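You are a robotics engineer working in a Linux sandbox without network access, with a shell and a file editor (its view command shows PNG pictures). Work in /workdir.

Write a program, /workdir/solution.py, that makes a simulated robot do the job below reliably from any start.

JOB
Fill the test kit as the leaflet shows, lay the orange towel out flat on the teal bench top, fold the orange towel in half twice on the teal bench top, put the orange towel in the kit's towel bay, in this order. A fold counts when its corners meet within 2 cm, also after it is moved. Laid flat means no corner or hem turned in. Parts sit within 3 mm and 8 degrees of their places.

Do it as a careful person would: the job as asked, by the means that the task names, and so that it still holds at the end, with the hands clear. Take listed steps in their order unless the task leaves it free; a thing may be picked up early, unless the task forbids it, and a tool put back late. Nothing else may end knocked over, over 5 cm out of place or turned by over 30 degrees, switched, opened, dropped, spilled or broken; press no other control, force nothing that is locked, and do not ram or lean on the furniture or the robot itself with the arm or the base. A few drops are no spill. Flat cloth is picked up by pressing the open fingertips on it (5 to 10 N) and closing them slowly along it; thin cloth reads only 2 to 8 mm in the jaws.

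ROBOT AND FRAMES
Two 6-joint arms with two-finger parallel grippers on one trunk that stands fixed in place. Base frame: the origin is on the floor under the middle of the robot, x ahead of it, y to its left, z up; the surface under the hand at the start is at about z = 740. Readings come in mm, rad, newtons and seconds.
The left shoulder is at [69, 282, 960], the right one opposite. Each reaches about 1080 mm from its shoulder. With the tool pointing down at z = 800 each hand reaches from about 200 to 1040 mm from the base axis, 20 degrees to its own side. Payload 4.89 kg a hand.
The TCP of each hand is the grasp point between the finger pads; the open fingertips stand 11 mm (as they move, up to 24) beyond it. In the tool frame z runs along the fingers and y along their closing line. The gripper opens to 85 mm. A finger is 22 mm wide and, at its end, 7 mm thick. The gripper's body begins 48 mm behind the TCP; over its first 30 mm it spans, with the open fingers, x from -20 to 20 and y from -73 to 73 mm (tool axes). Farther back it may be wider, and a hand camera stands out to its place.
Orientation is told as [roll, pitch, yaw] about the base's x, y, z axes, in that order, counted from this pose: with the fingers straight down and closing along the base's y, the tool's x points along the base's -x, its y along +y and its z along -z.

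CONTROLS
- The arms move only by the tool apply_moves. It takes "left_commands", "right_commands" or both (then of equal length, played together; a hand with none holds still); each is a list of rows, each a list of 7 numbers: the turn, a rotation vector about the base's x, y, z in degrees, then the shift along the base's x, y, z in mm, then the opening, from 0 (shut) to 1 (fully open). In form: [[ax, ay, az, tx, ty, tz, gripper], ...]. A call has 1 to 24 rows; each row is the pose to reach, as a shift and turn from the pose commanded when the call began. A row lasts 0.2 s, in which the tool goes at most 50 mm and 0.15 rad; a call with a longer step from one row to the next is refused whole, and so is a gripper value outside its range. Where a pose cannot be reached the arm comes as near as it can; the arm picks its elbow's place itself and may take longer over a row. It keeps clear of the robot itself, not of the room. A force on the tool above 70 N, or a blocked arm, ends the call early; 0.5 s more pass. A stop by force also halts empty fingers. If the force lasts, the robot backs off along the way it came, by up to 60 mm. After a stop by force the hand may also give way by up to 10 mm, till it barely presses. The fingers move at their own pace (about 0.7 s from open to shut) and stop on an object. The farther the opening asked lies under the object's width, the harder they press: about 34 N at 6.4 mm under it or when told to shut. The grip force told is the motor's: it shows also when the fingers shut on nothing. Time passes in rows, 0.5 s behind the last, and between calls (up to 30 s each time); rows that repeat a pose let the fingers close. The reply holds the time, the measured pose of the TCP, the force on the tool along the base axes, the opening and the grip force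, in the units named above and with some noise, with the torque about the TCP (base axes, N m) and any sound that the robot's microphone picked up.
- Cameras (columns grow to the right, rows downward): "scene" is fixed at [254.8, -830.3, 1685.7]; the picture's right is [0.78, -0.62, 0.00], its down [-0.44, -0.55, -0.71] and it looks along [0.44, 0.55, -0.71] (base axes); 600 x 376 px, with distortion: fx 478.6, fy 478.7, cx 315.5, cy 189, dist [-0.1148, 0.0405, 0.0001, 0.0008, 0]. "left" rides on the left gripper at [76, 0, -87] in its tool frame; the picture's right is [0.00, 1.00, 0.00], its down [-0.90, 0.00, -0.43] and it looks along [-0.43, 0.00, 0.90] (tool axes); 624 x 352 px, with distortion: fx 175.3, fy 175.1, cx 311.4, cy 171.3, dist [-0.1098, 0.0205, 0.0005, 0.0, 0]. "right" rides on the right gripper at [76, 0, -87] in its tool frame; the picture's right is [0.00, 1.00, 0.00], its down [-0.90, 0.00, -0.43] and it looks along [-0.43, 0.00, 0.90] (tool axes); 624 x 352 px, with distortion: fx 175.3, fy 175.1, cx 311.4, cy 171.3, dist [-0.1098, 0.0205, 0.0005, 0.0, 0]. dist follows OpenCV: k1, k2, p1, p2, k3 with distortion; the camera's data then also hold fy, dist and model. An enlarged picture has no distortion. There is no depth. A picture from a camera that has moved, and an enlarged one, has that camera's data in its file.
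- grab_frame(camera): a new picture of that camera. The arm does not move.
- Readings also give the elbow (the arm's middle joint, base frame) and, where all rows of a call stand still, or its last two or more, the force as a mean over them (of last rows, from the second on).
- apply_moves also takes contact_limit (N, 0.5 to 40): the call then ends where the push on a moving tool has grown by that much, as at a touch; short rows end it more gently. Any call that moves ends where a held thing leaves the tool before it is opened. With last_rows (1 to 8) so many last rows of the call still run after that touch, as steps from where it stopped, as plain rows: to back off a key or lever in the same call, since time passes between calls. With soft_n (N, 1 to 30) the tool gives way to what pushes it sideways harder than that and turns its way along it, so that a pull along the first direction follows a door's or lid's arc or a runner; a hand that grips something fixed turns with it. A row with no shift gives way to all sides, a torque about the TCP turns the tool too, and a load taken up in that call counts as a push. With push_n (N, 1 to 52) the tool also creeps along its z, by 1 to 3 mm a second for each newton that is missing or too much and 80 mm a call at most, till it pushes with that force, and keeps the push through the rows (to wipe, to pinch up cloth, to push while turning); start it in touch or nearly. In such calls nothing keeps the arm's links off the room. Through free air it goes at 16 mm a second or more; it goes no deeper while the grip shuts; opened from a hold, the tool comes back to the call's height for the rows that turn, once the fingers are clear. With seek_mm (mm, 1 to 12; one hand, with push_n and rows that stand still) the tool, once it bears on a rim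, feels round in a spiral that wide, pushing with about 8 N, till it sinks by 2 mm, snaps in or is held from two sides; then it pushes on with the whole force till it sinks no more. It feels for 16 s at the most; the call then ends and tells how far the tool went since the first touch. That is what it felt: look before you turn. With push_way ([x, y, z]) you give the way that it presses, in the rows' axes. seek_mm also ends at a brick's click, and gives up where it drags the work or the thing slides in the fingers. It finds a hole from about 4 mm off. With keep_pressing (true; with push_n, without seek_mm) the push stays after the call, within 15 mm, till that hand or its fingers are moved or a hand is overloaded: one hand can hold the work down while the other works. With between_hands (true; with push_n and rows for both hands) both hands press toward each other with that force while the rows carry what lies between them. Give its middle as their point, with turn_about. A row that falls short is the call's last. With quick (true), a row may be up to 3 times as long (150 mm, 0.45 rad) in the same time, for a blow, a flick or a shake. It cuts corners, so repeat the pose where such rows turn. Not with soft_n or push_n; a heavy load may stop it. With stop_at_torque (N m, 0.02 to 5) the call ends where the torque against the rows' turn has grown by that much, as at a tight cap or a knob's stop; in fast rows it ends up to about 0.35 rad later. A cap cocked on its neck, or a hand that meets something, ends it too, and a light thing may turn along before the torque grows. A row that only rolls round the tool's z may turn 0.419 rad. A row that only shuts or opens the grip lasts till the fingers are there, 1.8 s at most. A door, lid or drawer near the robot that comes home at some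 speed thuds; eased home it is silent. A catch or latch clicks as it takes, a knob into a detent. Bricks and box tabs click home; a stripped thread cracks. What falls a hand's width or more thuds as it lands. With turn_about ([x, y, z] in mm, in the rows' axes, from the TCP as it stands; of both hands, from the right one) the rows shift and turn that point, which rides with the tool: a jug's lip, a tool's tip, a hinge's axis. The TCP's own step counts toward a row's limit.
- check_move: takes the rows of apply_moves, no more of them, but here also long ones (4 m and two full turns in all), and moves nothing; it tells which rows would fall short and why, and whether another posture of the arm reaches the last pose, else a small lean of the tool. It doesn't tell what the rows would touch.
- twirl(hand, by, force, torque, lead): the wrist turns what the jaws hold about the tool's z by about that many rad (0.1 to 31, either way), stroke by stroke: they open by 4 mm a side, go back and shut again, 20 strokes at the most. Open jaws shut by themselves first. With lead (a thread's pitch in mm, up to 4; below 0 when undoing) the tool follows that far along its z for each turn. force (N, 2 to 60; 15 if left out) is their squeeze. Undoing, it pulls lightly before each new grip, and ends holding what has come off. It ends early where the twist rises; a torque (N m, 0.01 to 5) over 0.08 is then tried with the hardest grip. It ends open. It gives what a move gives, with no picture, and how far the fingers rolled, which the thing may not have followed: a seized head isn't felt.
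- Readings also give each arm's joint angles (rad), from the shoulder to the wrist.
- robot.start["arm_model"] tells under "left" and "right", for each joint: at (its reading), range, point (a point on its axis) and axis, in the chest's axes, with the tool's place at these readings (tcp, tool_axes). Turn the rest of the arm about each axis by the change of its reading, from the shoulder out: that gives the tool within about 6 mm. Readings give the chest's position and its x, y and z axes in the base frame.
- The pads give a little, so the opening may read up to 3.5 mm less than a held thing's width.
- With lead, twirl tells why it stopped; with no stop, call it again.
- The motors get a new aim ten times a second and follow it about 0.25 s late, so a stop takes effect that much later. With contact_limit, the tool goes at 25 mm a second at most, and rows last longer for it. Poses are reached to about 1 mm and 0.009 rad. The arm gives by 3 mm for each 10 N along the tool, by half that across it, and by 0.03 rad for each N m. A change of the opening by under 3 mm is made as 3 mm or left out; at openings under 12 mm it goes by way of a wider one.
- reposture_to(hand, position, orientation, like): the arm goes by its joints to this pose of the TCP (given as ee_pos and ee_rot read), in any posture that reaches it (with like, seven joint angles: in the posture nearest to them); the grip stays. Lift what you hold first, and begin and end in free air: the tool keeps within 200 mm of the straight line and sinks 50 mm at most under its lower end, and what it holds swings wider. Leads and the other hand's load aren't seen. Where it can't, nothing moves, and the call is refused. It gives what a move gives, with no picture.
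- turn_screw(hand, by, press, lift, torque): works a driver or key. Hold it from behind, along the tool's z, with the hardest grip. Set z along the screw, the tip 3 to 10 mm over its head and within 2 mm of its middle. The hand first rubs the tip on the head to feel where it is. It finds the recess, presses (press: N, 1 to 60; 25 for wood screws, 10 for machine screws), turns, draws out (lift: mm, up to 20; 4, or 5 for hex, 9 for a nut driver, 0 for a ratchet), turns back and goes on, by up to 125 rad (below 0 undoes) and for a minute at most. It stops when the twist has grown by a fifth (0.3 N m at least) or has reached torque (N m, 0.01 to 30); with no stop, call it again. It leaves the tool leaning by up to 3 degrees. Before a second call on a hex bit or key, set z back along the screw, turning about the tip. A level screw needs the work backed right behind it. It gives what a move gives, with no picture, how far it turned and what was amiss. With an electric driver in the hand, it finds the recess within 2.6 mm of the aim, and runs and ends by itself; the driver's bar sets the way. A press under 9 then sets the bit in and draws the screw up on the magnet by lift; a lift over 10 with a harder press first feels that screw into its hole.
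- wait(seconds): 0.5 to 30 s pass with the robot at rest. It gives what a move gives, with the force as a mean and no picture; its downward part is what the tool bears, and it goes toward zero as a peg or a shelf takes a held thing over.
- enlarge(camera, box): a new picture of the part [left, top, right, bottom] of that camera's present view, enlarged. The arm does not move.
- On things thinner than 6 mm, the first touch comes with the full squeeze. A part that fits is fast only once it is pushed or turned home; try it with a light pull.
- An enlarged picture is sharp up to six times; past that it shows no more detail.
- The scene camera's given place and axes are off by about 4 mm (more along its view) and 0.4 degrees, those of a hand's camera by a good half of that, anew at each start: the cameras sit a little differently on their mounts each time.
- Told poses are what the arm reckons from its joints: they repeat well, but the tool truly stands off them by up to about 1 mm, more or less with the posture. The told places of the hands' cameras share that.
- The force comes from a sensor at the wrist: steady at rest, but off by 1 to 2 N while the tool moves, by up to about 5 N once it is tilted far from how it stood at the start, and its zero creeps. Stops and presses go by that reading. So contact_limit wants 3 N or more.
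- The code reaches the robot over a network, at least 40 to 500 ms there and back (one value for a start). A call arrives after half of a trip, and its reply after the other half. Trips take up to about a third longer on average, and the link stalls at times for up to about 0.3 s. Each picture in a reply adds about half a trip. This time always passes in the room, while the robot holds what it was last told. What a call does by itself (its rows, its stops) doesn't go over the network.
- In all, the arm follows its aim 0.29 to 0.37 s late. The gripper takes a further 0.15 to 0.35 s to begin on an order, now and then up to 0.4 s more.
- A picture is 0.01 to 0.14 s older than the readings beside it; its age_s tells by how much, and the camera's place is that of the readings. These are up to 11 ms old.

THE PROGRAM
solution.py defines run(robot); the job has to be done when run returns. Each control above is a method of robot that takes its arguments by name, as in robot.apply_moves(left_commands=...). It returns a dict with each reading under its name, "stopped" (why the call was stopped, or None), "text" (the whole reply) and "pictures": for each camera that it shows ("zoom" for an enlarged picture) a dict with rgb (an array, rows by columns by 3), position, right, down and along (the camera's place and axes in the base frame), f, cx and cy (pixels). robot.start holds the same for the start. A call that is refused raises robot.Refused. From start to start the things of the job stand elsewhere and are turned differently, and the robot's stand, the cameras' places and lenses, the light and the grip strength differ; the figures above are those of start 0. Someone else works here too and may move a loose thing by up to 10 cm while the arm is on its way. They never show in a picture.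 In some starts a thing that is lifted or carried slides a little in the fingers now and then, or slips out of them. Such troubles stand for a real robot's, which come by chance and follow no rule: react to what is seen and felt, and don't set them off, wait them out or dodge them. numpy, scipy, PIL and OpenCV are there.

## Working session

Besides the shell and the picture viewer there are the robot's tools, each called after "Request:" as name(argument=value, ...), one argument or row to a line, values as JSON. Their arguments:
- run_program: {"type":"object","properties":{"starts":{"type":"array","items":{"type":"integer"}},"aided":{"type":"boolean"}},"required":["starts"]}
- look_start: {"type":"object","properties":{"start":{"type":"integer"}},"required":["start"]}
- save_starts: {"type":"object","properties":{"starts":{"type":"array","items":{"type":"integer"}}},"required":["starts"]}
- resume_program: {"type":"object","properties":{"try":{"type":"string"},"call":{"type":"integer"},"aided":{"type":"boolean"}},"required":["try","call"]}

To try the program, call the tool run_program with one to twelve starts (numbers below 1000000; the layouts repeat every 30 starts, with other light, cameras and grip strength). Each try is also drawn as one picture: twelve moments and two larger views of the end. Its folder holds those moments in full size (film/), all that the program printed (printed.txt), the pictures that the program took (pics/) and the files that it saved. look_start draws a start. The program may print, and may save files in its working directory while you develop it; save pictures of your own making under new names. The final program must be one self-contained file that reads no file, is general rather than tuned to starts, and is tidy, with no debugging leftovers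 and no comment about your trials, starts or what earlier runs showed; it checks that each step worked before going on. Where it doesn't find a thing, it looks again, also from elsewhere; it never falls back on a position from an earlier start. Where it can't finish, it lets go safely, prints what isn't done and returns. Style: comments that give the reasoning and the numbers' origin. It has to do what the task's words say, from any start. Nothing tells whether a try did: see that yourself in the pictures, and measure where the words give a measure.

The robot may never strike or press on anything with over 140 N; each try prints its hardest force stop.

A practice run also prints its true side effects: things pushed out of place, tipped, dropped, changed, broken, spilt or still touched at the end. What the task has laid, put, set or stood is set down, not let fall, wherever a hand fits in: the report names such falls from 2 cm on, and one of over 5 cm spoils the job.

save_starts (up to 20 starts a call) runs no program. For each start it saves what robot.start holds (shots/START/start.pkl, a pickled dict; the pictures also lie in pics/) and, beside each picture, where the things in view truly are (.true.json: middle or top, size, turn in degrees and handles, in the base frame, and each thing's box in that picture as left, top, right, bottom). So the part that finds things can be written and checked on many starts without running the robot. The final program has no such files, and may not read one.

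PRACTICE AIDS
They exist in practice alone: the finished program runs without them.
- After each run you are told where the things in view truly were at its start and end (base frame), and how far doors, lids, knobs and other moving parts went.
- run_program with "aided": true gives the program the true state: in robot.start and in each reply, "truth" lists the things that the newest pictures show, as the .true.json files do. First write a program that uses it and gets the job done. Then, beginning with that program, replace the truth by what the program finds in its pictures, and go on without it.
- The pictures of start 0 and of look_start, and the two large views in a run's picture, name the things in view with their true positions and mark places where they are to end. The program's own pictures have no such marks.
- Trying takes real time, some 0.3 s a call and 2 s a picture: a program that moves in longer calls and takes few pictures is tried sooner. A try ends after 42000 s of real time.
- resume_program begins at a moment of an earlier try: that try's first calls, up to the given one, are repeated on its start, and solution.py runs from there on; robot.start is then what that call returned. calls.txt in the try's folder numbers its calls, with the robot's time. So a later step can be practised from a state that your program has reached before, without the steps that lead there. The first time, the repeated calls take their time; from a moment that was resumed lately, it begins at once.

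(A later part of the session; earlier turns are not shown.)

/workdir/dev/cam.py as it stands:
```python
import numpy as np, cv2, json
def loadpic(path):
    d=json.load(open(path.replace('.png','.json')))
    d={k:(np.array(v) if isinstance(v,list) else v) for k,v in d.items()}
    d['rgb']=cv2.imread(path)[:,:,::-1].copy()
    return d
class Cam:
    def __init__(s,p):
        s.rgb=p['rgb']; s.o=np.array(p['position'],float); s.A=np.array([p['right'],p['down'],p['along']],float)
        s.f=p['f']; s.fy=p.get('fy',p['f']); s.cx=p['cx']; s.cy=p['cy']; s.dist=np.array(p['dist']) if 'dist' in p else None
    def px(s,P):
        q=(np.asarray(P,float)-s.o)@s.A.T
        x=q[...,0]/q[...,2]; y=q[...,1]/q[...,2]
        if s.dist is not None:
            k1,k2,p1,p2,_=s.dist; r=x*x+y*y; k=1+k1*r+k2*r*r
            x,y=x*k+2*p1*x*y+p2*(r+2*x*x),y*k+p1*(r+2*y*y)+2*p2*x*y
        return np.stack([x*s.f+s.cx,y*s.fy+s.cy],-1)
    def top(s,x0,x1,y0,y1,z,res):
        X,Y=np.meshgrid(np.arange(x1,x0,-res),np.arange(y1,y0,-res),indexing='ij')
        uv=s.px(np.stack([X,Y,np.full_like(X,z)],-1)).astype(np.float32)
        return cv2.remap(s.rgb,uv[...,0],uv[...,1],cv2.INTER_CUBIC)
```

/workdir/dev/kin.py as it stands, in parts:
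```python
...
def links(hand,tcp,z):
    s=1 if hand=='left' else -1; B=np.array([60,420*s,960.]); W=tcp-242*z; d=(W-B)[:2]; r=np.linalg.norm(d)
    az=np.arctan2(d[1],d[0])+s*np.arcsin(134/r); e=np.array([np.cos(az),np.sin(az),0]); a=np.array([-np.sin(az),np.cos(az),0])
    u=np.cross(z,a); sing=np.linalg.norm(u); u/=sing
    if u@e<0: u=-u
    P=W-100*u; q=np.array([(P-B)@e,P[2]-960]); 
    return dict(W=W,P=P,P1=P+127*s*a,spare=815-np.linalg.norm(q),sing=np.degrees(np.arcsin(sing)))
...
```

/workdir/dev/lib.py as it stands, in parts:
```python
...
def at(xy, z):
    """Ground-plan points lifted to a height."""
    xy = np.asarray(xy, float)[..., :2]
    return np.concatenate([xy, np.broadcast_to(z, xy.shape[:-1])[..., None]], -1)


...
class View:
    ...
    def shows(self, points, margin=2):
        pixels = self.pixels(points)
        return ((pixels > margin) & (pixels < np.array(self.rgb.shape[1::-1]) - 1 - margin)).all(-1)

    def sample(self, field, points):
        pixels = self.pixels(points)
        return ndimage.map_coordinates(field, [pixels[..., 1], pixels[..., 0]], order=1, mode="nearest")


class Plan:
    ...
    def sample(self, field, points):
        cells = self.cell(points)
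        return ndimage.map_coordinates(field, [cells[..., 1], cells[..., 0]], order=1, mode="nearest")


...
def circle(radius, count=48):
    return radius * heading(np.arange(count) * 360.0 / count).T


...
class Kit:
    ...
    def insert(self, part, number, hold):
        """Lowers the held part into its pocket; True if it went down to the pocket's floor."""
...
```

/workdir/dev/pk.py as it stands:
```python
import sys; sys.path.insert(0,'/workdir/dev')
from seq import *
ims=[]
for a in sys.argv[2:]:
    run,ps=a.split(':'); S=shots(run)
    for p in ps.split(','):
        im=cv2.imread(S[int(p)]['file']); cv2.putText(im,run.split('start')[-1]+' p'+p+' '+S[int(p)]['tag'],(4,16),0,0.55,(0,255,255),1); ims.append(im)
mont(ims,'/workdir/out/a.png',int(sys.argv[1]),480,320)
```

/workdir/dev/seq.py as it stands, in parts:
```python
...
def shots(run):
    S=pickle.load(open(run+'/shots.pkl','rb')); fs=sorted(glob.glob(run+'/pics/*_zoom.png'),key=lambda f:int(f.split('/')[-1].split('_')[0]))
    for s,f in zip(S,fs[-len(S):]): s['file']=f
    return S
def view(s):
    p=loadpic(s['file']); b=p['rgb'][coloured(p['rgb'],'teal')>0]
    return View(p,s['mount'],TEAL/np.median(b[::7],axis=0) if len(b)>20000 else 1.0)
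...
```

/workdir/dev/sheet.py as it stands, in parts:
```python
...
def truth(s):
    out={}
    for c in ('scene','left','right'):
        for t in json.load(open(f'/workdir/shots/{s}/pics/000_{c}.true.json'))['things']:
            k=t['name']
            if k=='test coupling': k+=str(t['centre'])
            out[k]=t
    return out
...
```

View /workdir/out/a.png

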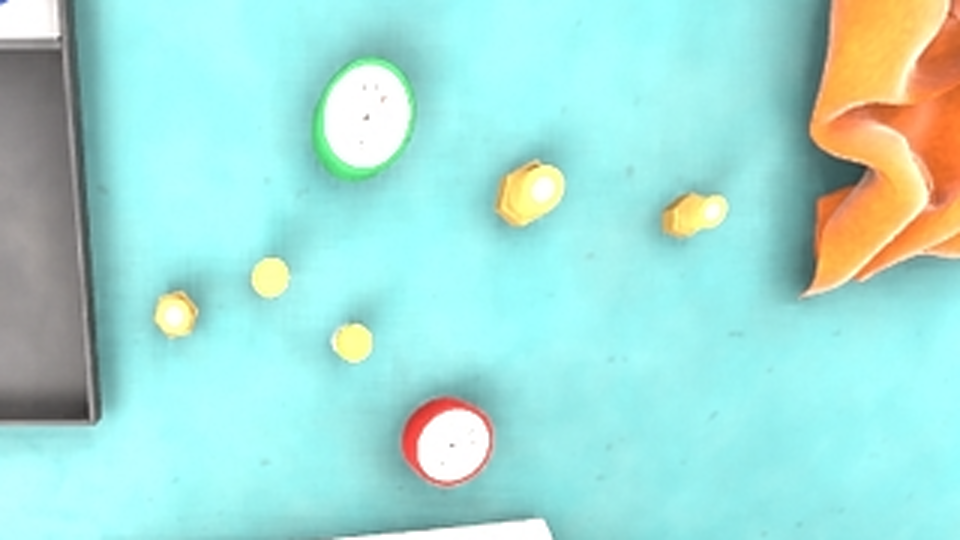

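```bash
cd /workdir
cat runs/022_start31/printed.txt | cut -c1-200; python3 - <<'E'
import sys; sys.path.insert(0,'/workdir/dev')
import numpy as np
from kin import links
from sheet import truth
import collections
L=collections.Counter(tuple(truth(s)['teal bench top'].get('top',truth(s)['teal bench top'].get('centre'))[:2]) for s in range(30))
Z=lambda l:np.array([0,-np.sin(np.radians(l)),-np.cos(np.radians(l))])
for (bx,by),n in sorted(L.items()):
    bay=np.array([bx-78-15,by-325,0.])
    f=lambda dy,h,l: round(links('left',bay+[0,dy,744+h]-24*Z(l),Z(l))['spare'])
    print(bx,by,n,[f(*p) for p in [(-45,165,45),(-48,120,45),(0,82,45),(38,42,42),(55,16,35)]],'| lean60',[f(*p) for p in [(-45,165,60),(-48,120,60),(0,82,55),(38,42,50),(55,16,45)]],'| lean70',f(-48,120,70))
E
```

```text
share 0.963 sides [290. 293. 298. 293.] blunt [1. 2. 1. 2.] rag 2 edge 603 over -482 ([[651, -171, 1], [356, -177, 1], [344, 118, 6], [640, 123, 1]], 'gap', 422)
share 0.491 sides [145. 298. 149. 296.] blunt [0. 3. 4. 0.] rag 3 edge 630 over -104 ([[509, 222, 3], [505, 226, 1], [506, 524, 1], [510, 515, 3]], 'gap', 302)
pushed [434. 349. 752.] ([[510, 359, 3], [506, 360, 1], [515, 639, -16], [519, 641, 0]], 'gap', 282) 84.7
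share 0.484 sides [146. 286. 150. 294.] blunt [3. 0. 3. 1.] rag 5 edge 628 over 23 ([[510, 355, 3], [506, 356, 1], [515, 639, -16], [519, 641, 0]], 'gap', 286)
under [451. 610. 745.] ([[510, 355, 3], [506, 356, 1], [515, 639, -16], [519, 641, 0]], 'gap', 286) 84.7
scooped [452. 634. 777.] ([[510, 355, 3], [506, 356, 1], [513, 650, 3], [517, 642, 6]], 'gap', 295) 49.9
held [454. 653. 762.] ([[510, 355, 3], [506, 356, 1], [514, 652, 7], [518, 644, 9]], 'gap', 297) 2.9
fold [437. 397. 814.] ([[510, 355, 3], [506, 356, 1], [497, 394, 56], [495, 387, 48]], 'gap', 67) 2.4
fold [435. 370. 771.] ([[509, 351, 3], [506, 355, 1], [497, 374, 26], [498, 366, 11]], 'gap', 35) 2.4
share 0.261 sides [151. 150. 156. 153.] blunt [3. 3. 1. 9.] rag 8 edge 629 over -118 ([[509, 351, 3], [506, 355, 1], [496, 367, 16], [499, 366, 4]], 'gap', 24)
pushed [613. 494. 752.] ([[539, 653, -7], [542, 647, -11], [551, 640, 16], [549, 641, 4]], 'gap', 29) 84.7
share 0.262 sides [157. 153. 152. 150.] blunt [ 1. 11.  1.  4.] rag 6 edge 629 over 27 ([[539, 653, -7], [542, 647, -11], [551, 640, 16], [549, 640, 4]], 'gap', 29)
under [600. 613. 745.] ([[539, 653, -7], [542, 647, -11], [551, 640, 16], [549, 640, 4]], 'gap', 29) 84.7
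scooped [601. 636. 778.] ([[539, 653, 10], [543, 650, 3], [551, 635, 19], [548, 638, 7]], 'gap', 23) 49.9
held [601. 656. 763.] ([[539, 657, 14], [544, 654, 6], [551, 640, 22], [549, 644, 10]], 'gap', 22) 4.4
hanging [600. 545. 942.] ([[541, 551, 189], [543, 546, 184], [550, 528, 196], [547, 530, 190]], 'gap', 26) 4.0
stow [ 558. -325.  926.] ([[499, -320, 172], [500, -324, 168], [507, -343, 180], [505, -341, 174]], 'gap', 26) 4.0
stow [ 557. -328.  881.] ([[498, -322, 128], [500, -326, 123], [507, -345, 135], [504, -343, 129]], 'gap', 26) 4.0
stow [ 557. -279.  843.] ([[500, -271, 87], [502, -276, 83], [507, -296, 97], [505, -293, 90]], 'gap', 28) 4.0
stow [ 557. -242.  804.] ([[502, -231, 44], [504, -235, 39], [507, -259, 56], [505, -256, 50]], 'gap', 31) 4.0
stow [ 557. -228.  780.] ([[496, -223, 27], [501, -224, 19], [507, -244, 33], [505, -236, 23]], 'gap', 25) 4.0
open [ 557. -243.  789.] ([[496, -227, 30], [499, -226, 21], [506, -242, 29], [504, -237, 22]], 'gap', 19) 36.1
share 0.283 sides [159. 158. 156. 163.] blunt [12.  2.  3.  1.] rag 10 edge 629 over -845 ([[494, -219, 7], [496, -223, 5], [506, -234, 18], [503, -233, 8]], 'gap', 22)
600.0 -70.0 1 [96, 97, 139, 164, 162] | lean60 [118, 114, 151, 176, 181] | lean70 109
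600.0 -20.0 1 [138, 140, 181, 206, 204] | lean60 [161, 157, 193, 217, 223] | lean70 151
650.0 -70.0 3 [68, 69, 109, 134, 132] | lean60 [89, 86, 121, 145, 151] | lean70 80
650.0 -20.0 2 [109, 110, 150, 174, 172] | lean60 [131, 127, 162, 185, 190] | lean70 121
650.0 30.0 1 [149, 150, 189, 212, 210] | lean60 [171, 168, 202, 224, 228] | lean70 161
700.0 -120.0 2 [-3, -2, 38, 63, 61] | lean60 [18, 15, 50, 74, 79] | lean70 9
700.0 -70.0 1 [38, 39, 78, 102, 100] | lean60 [59, 55, 90, 113, 118] | lean70 49
700.0 -20.0 3 [77, 79, 117, 140, 138] | lean60 [99, 95, 129, 151, 156] | lean70 89
700.0 30.0 3 [116, 117, 155, 177, 174] | lean60 [137, 134, 167, 188, 192] | lean70 127
750.0 -120.0 2 [-33, -32, 7, 30, 28] | lean60 [-13, -16, 18, 41, 46] | lean70 -22
750.0 -70.0 4 [6, 7, 45, 68, 66] | lean60 [26, 23, 57, 79, 84] | lean70 17
750.0 -20.0 3 [44, 46, 83, 105, 102] | lean60 [65, 62, 94, 115, 120] | lean70 55
750.0 30.0 4 [81, 83, 119, 140, 137] | lean60 [102, 99, 130, 150, 154] | lean70 92
```

```bash
cd /workdir && python3 - <<'E'
import sys; sys.path.insert(0,'/workdir/dev')
from seq import *
S=shots('runs/022_start31'); print([(i,s['tag']) for i,s in enumerate(S)])
E
python3 dev/pk.py 4 runs/022_start31:7,8,9,10,11,12,16,17,18,19,21,22,23,24,25,26
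```

```text
[(0, 'observe'), (1, 'observe'), (2, 'peek pushed'), (3, 'observe'), (4, 'peek under'), (5, 'peek scooped'), (6, 'peek held'), (7, 'second_fold'), (8, 'peek fold'), (9, 'peek fold'), (10, 'observe'), (11, 'peek pushed'), (12, 'observe'), (13, 'peek under'), (14, 'peek scooped'), (15, 'peek held'), (16, 'peek hanging'), (17, 'peek stow'), (18, 'peek stow'), (19, 'peek stow'), (20, 'peek stow'), (21, 'peek stow'), (22, 'peek open'), (23, 'observe')]Traceback (most recent call last):
  File "/workdir/dev/pk.py", line 7, in <module>
    im=cv2.imread(S[int(p)]['file']); cv2.putText(im,run.split('start')[-1]+' p'+p+' '+S[int(p)]['tag'],(4,16),0,0.55,(0,255,255),1); ims.append(im)
                  ~^^^^^^^^
IndexError: list index out of range
```

View /workdir/out/a.png

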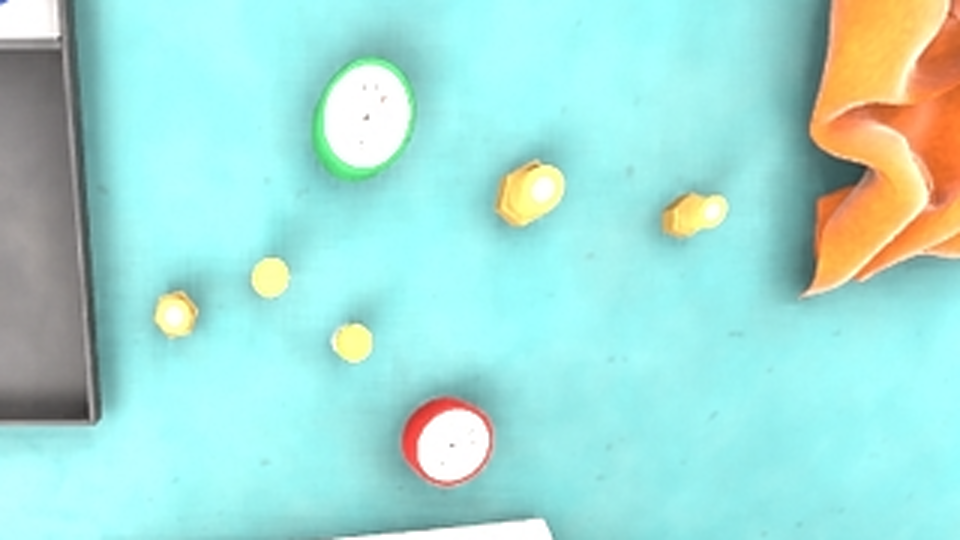

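```bash
cd /workdir && python3 dev/pk.py 4 runs/022_start31:1,3,6,7,8,9,10,12,15,18,21,23
```

```text
(no output)
```

View /workdir/out/a.png

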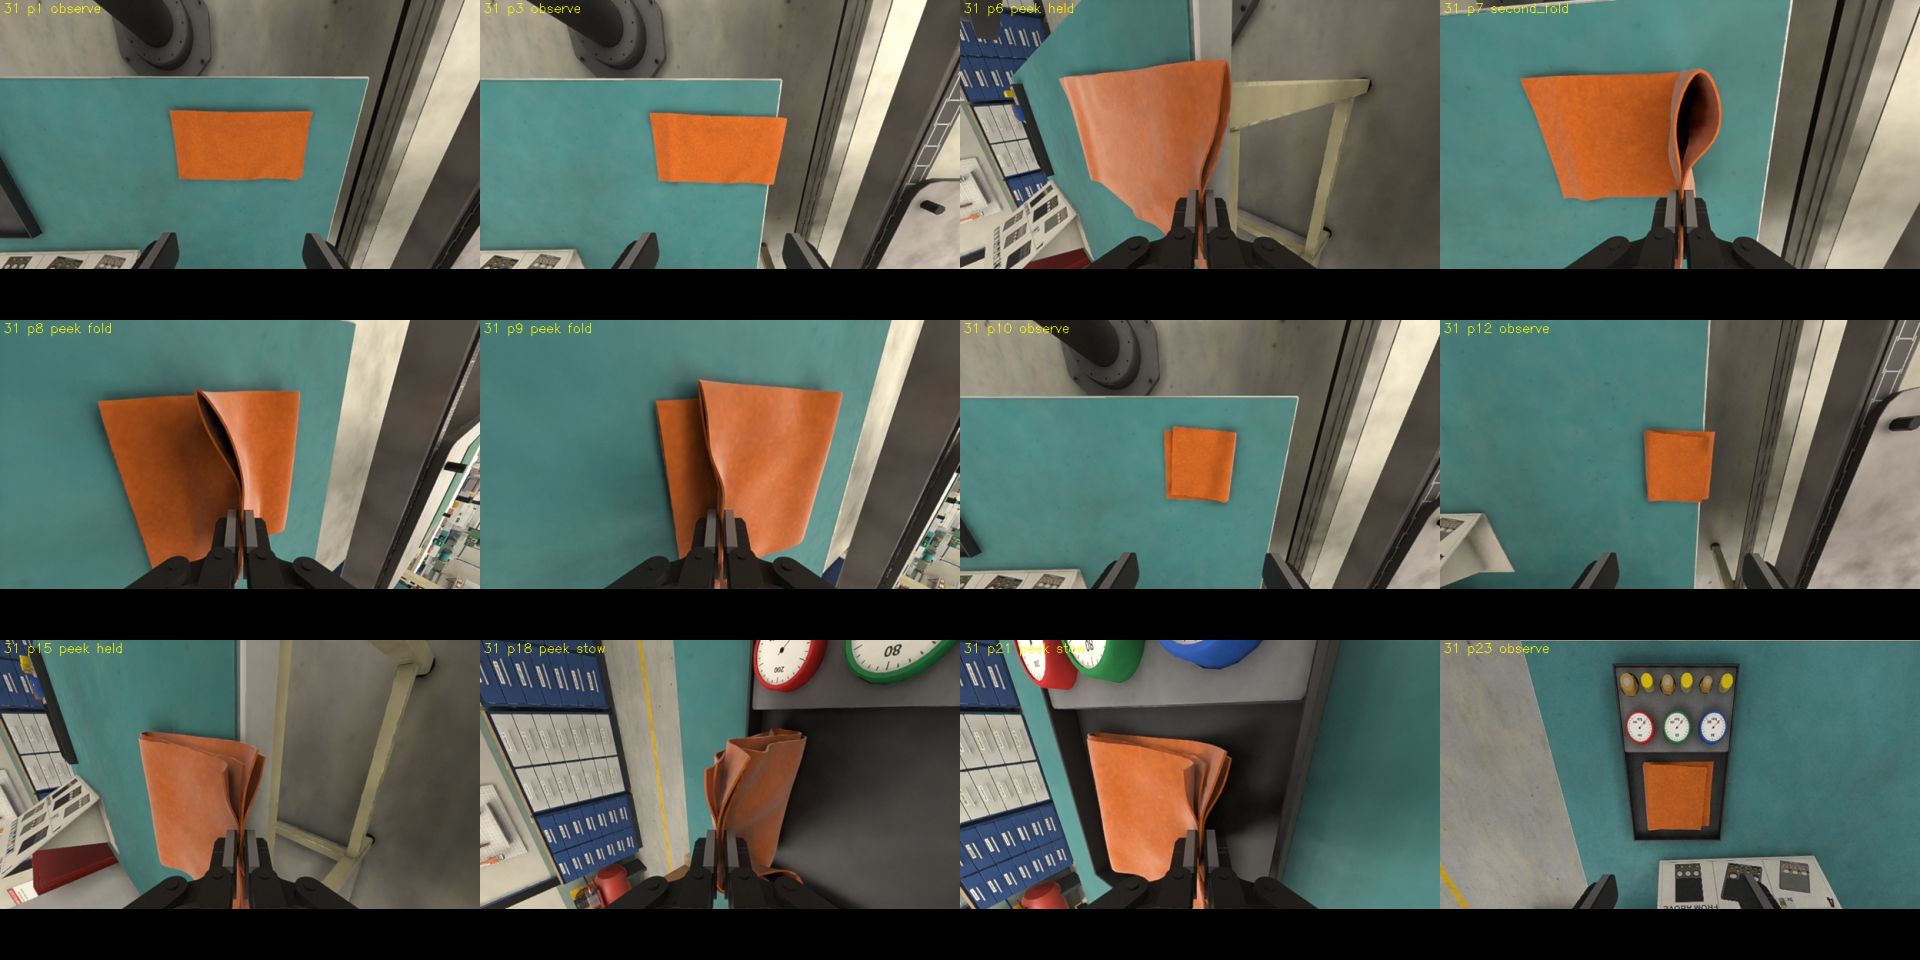

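```bash
cd /workdir && cat > dev/t13.py <<'E'
import sys,glob; sys.path.insert(0,'/workdir/dev')
from seq import *
M=[];C={}
for run in sorted(glob.glob('runs/01[2378]_start*')):
    S=shots(run); M.append(S[4]['mount'])
    for s in S[3:14]:
        if s['tag']!='approach': continue
        v=view(s)
        for t in s['truth']:
            if 'gauge' in t['name'] and np.linalg.norm(np.array(t['centre'][:2])-v.place[:2])<90:
                P=at(np.array(t['centre'][:2])+circle(24),t['foot_top_z'][1])
                if v.shows(P).all():
                    col=np.array([np.median(v.sample(v.rgb[...,k].astype(float),P)) for k in range(3)]).astype(np.uint8)
                    C.setdefault(t['name'],[]).append(cv2.cvtColor(col[None,None],cv2.COLOR_RGB2HSV)[0,0])
M=np.array(M); print('sd',M.std(0).round(4),'max',np.abs(M).max(0).round(4))
e=M[:,0]+M[:,4]*300; print('lateral at 300',e.std().round(2),np.abs(e).max().round(1)); e=M[:,0]-M[:,4]*300; print(e.std().round(2))
for k,v in C.items():
    v=np.array(v,int); v[:,0]=np.where(v[:,0]>150,v[:,0]-180,v[:,0]); print(k,len(v),np.percentile(v,[0,5,50,95,100],axis=0).T.round().tolist())
E
python3 dev/t13.py
```

```text
sd [1.2289e+00 1.1144e+00 2.5524e+00 2.4000e-03 3.8000e-03 3.9000e-03] max [3.8163 2.172  5.1234 0.0072 0.013  0.0146]
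lateral at 300 1.88 7.7
1.46
red test gauge 50 [[0.0, 0.0, 1.0, 1.0, 1.0], [165.0, 169.0, 176.0, 184.0, 190.0], [181.0, 186.0, 198.0, 213.0, 220.0]]
green test gauge 50 [[68.0, 68.0, 69.0, 70.0, 71.0], [136.0, 138.0, 145.0, 153.0, 159.0], [133.0, 137.0, 143.0, 151.0, 153.0]]
blue test gauge 46 [[108.0, 109.0, 110.0, 110.0, 111.0], [156.0, 161.0, 168.0, 174.0, 177.0], [163.0, 168.0, 180.0, 190.0, 194.0]]
```

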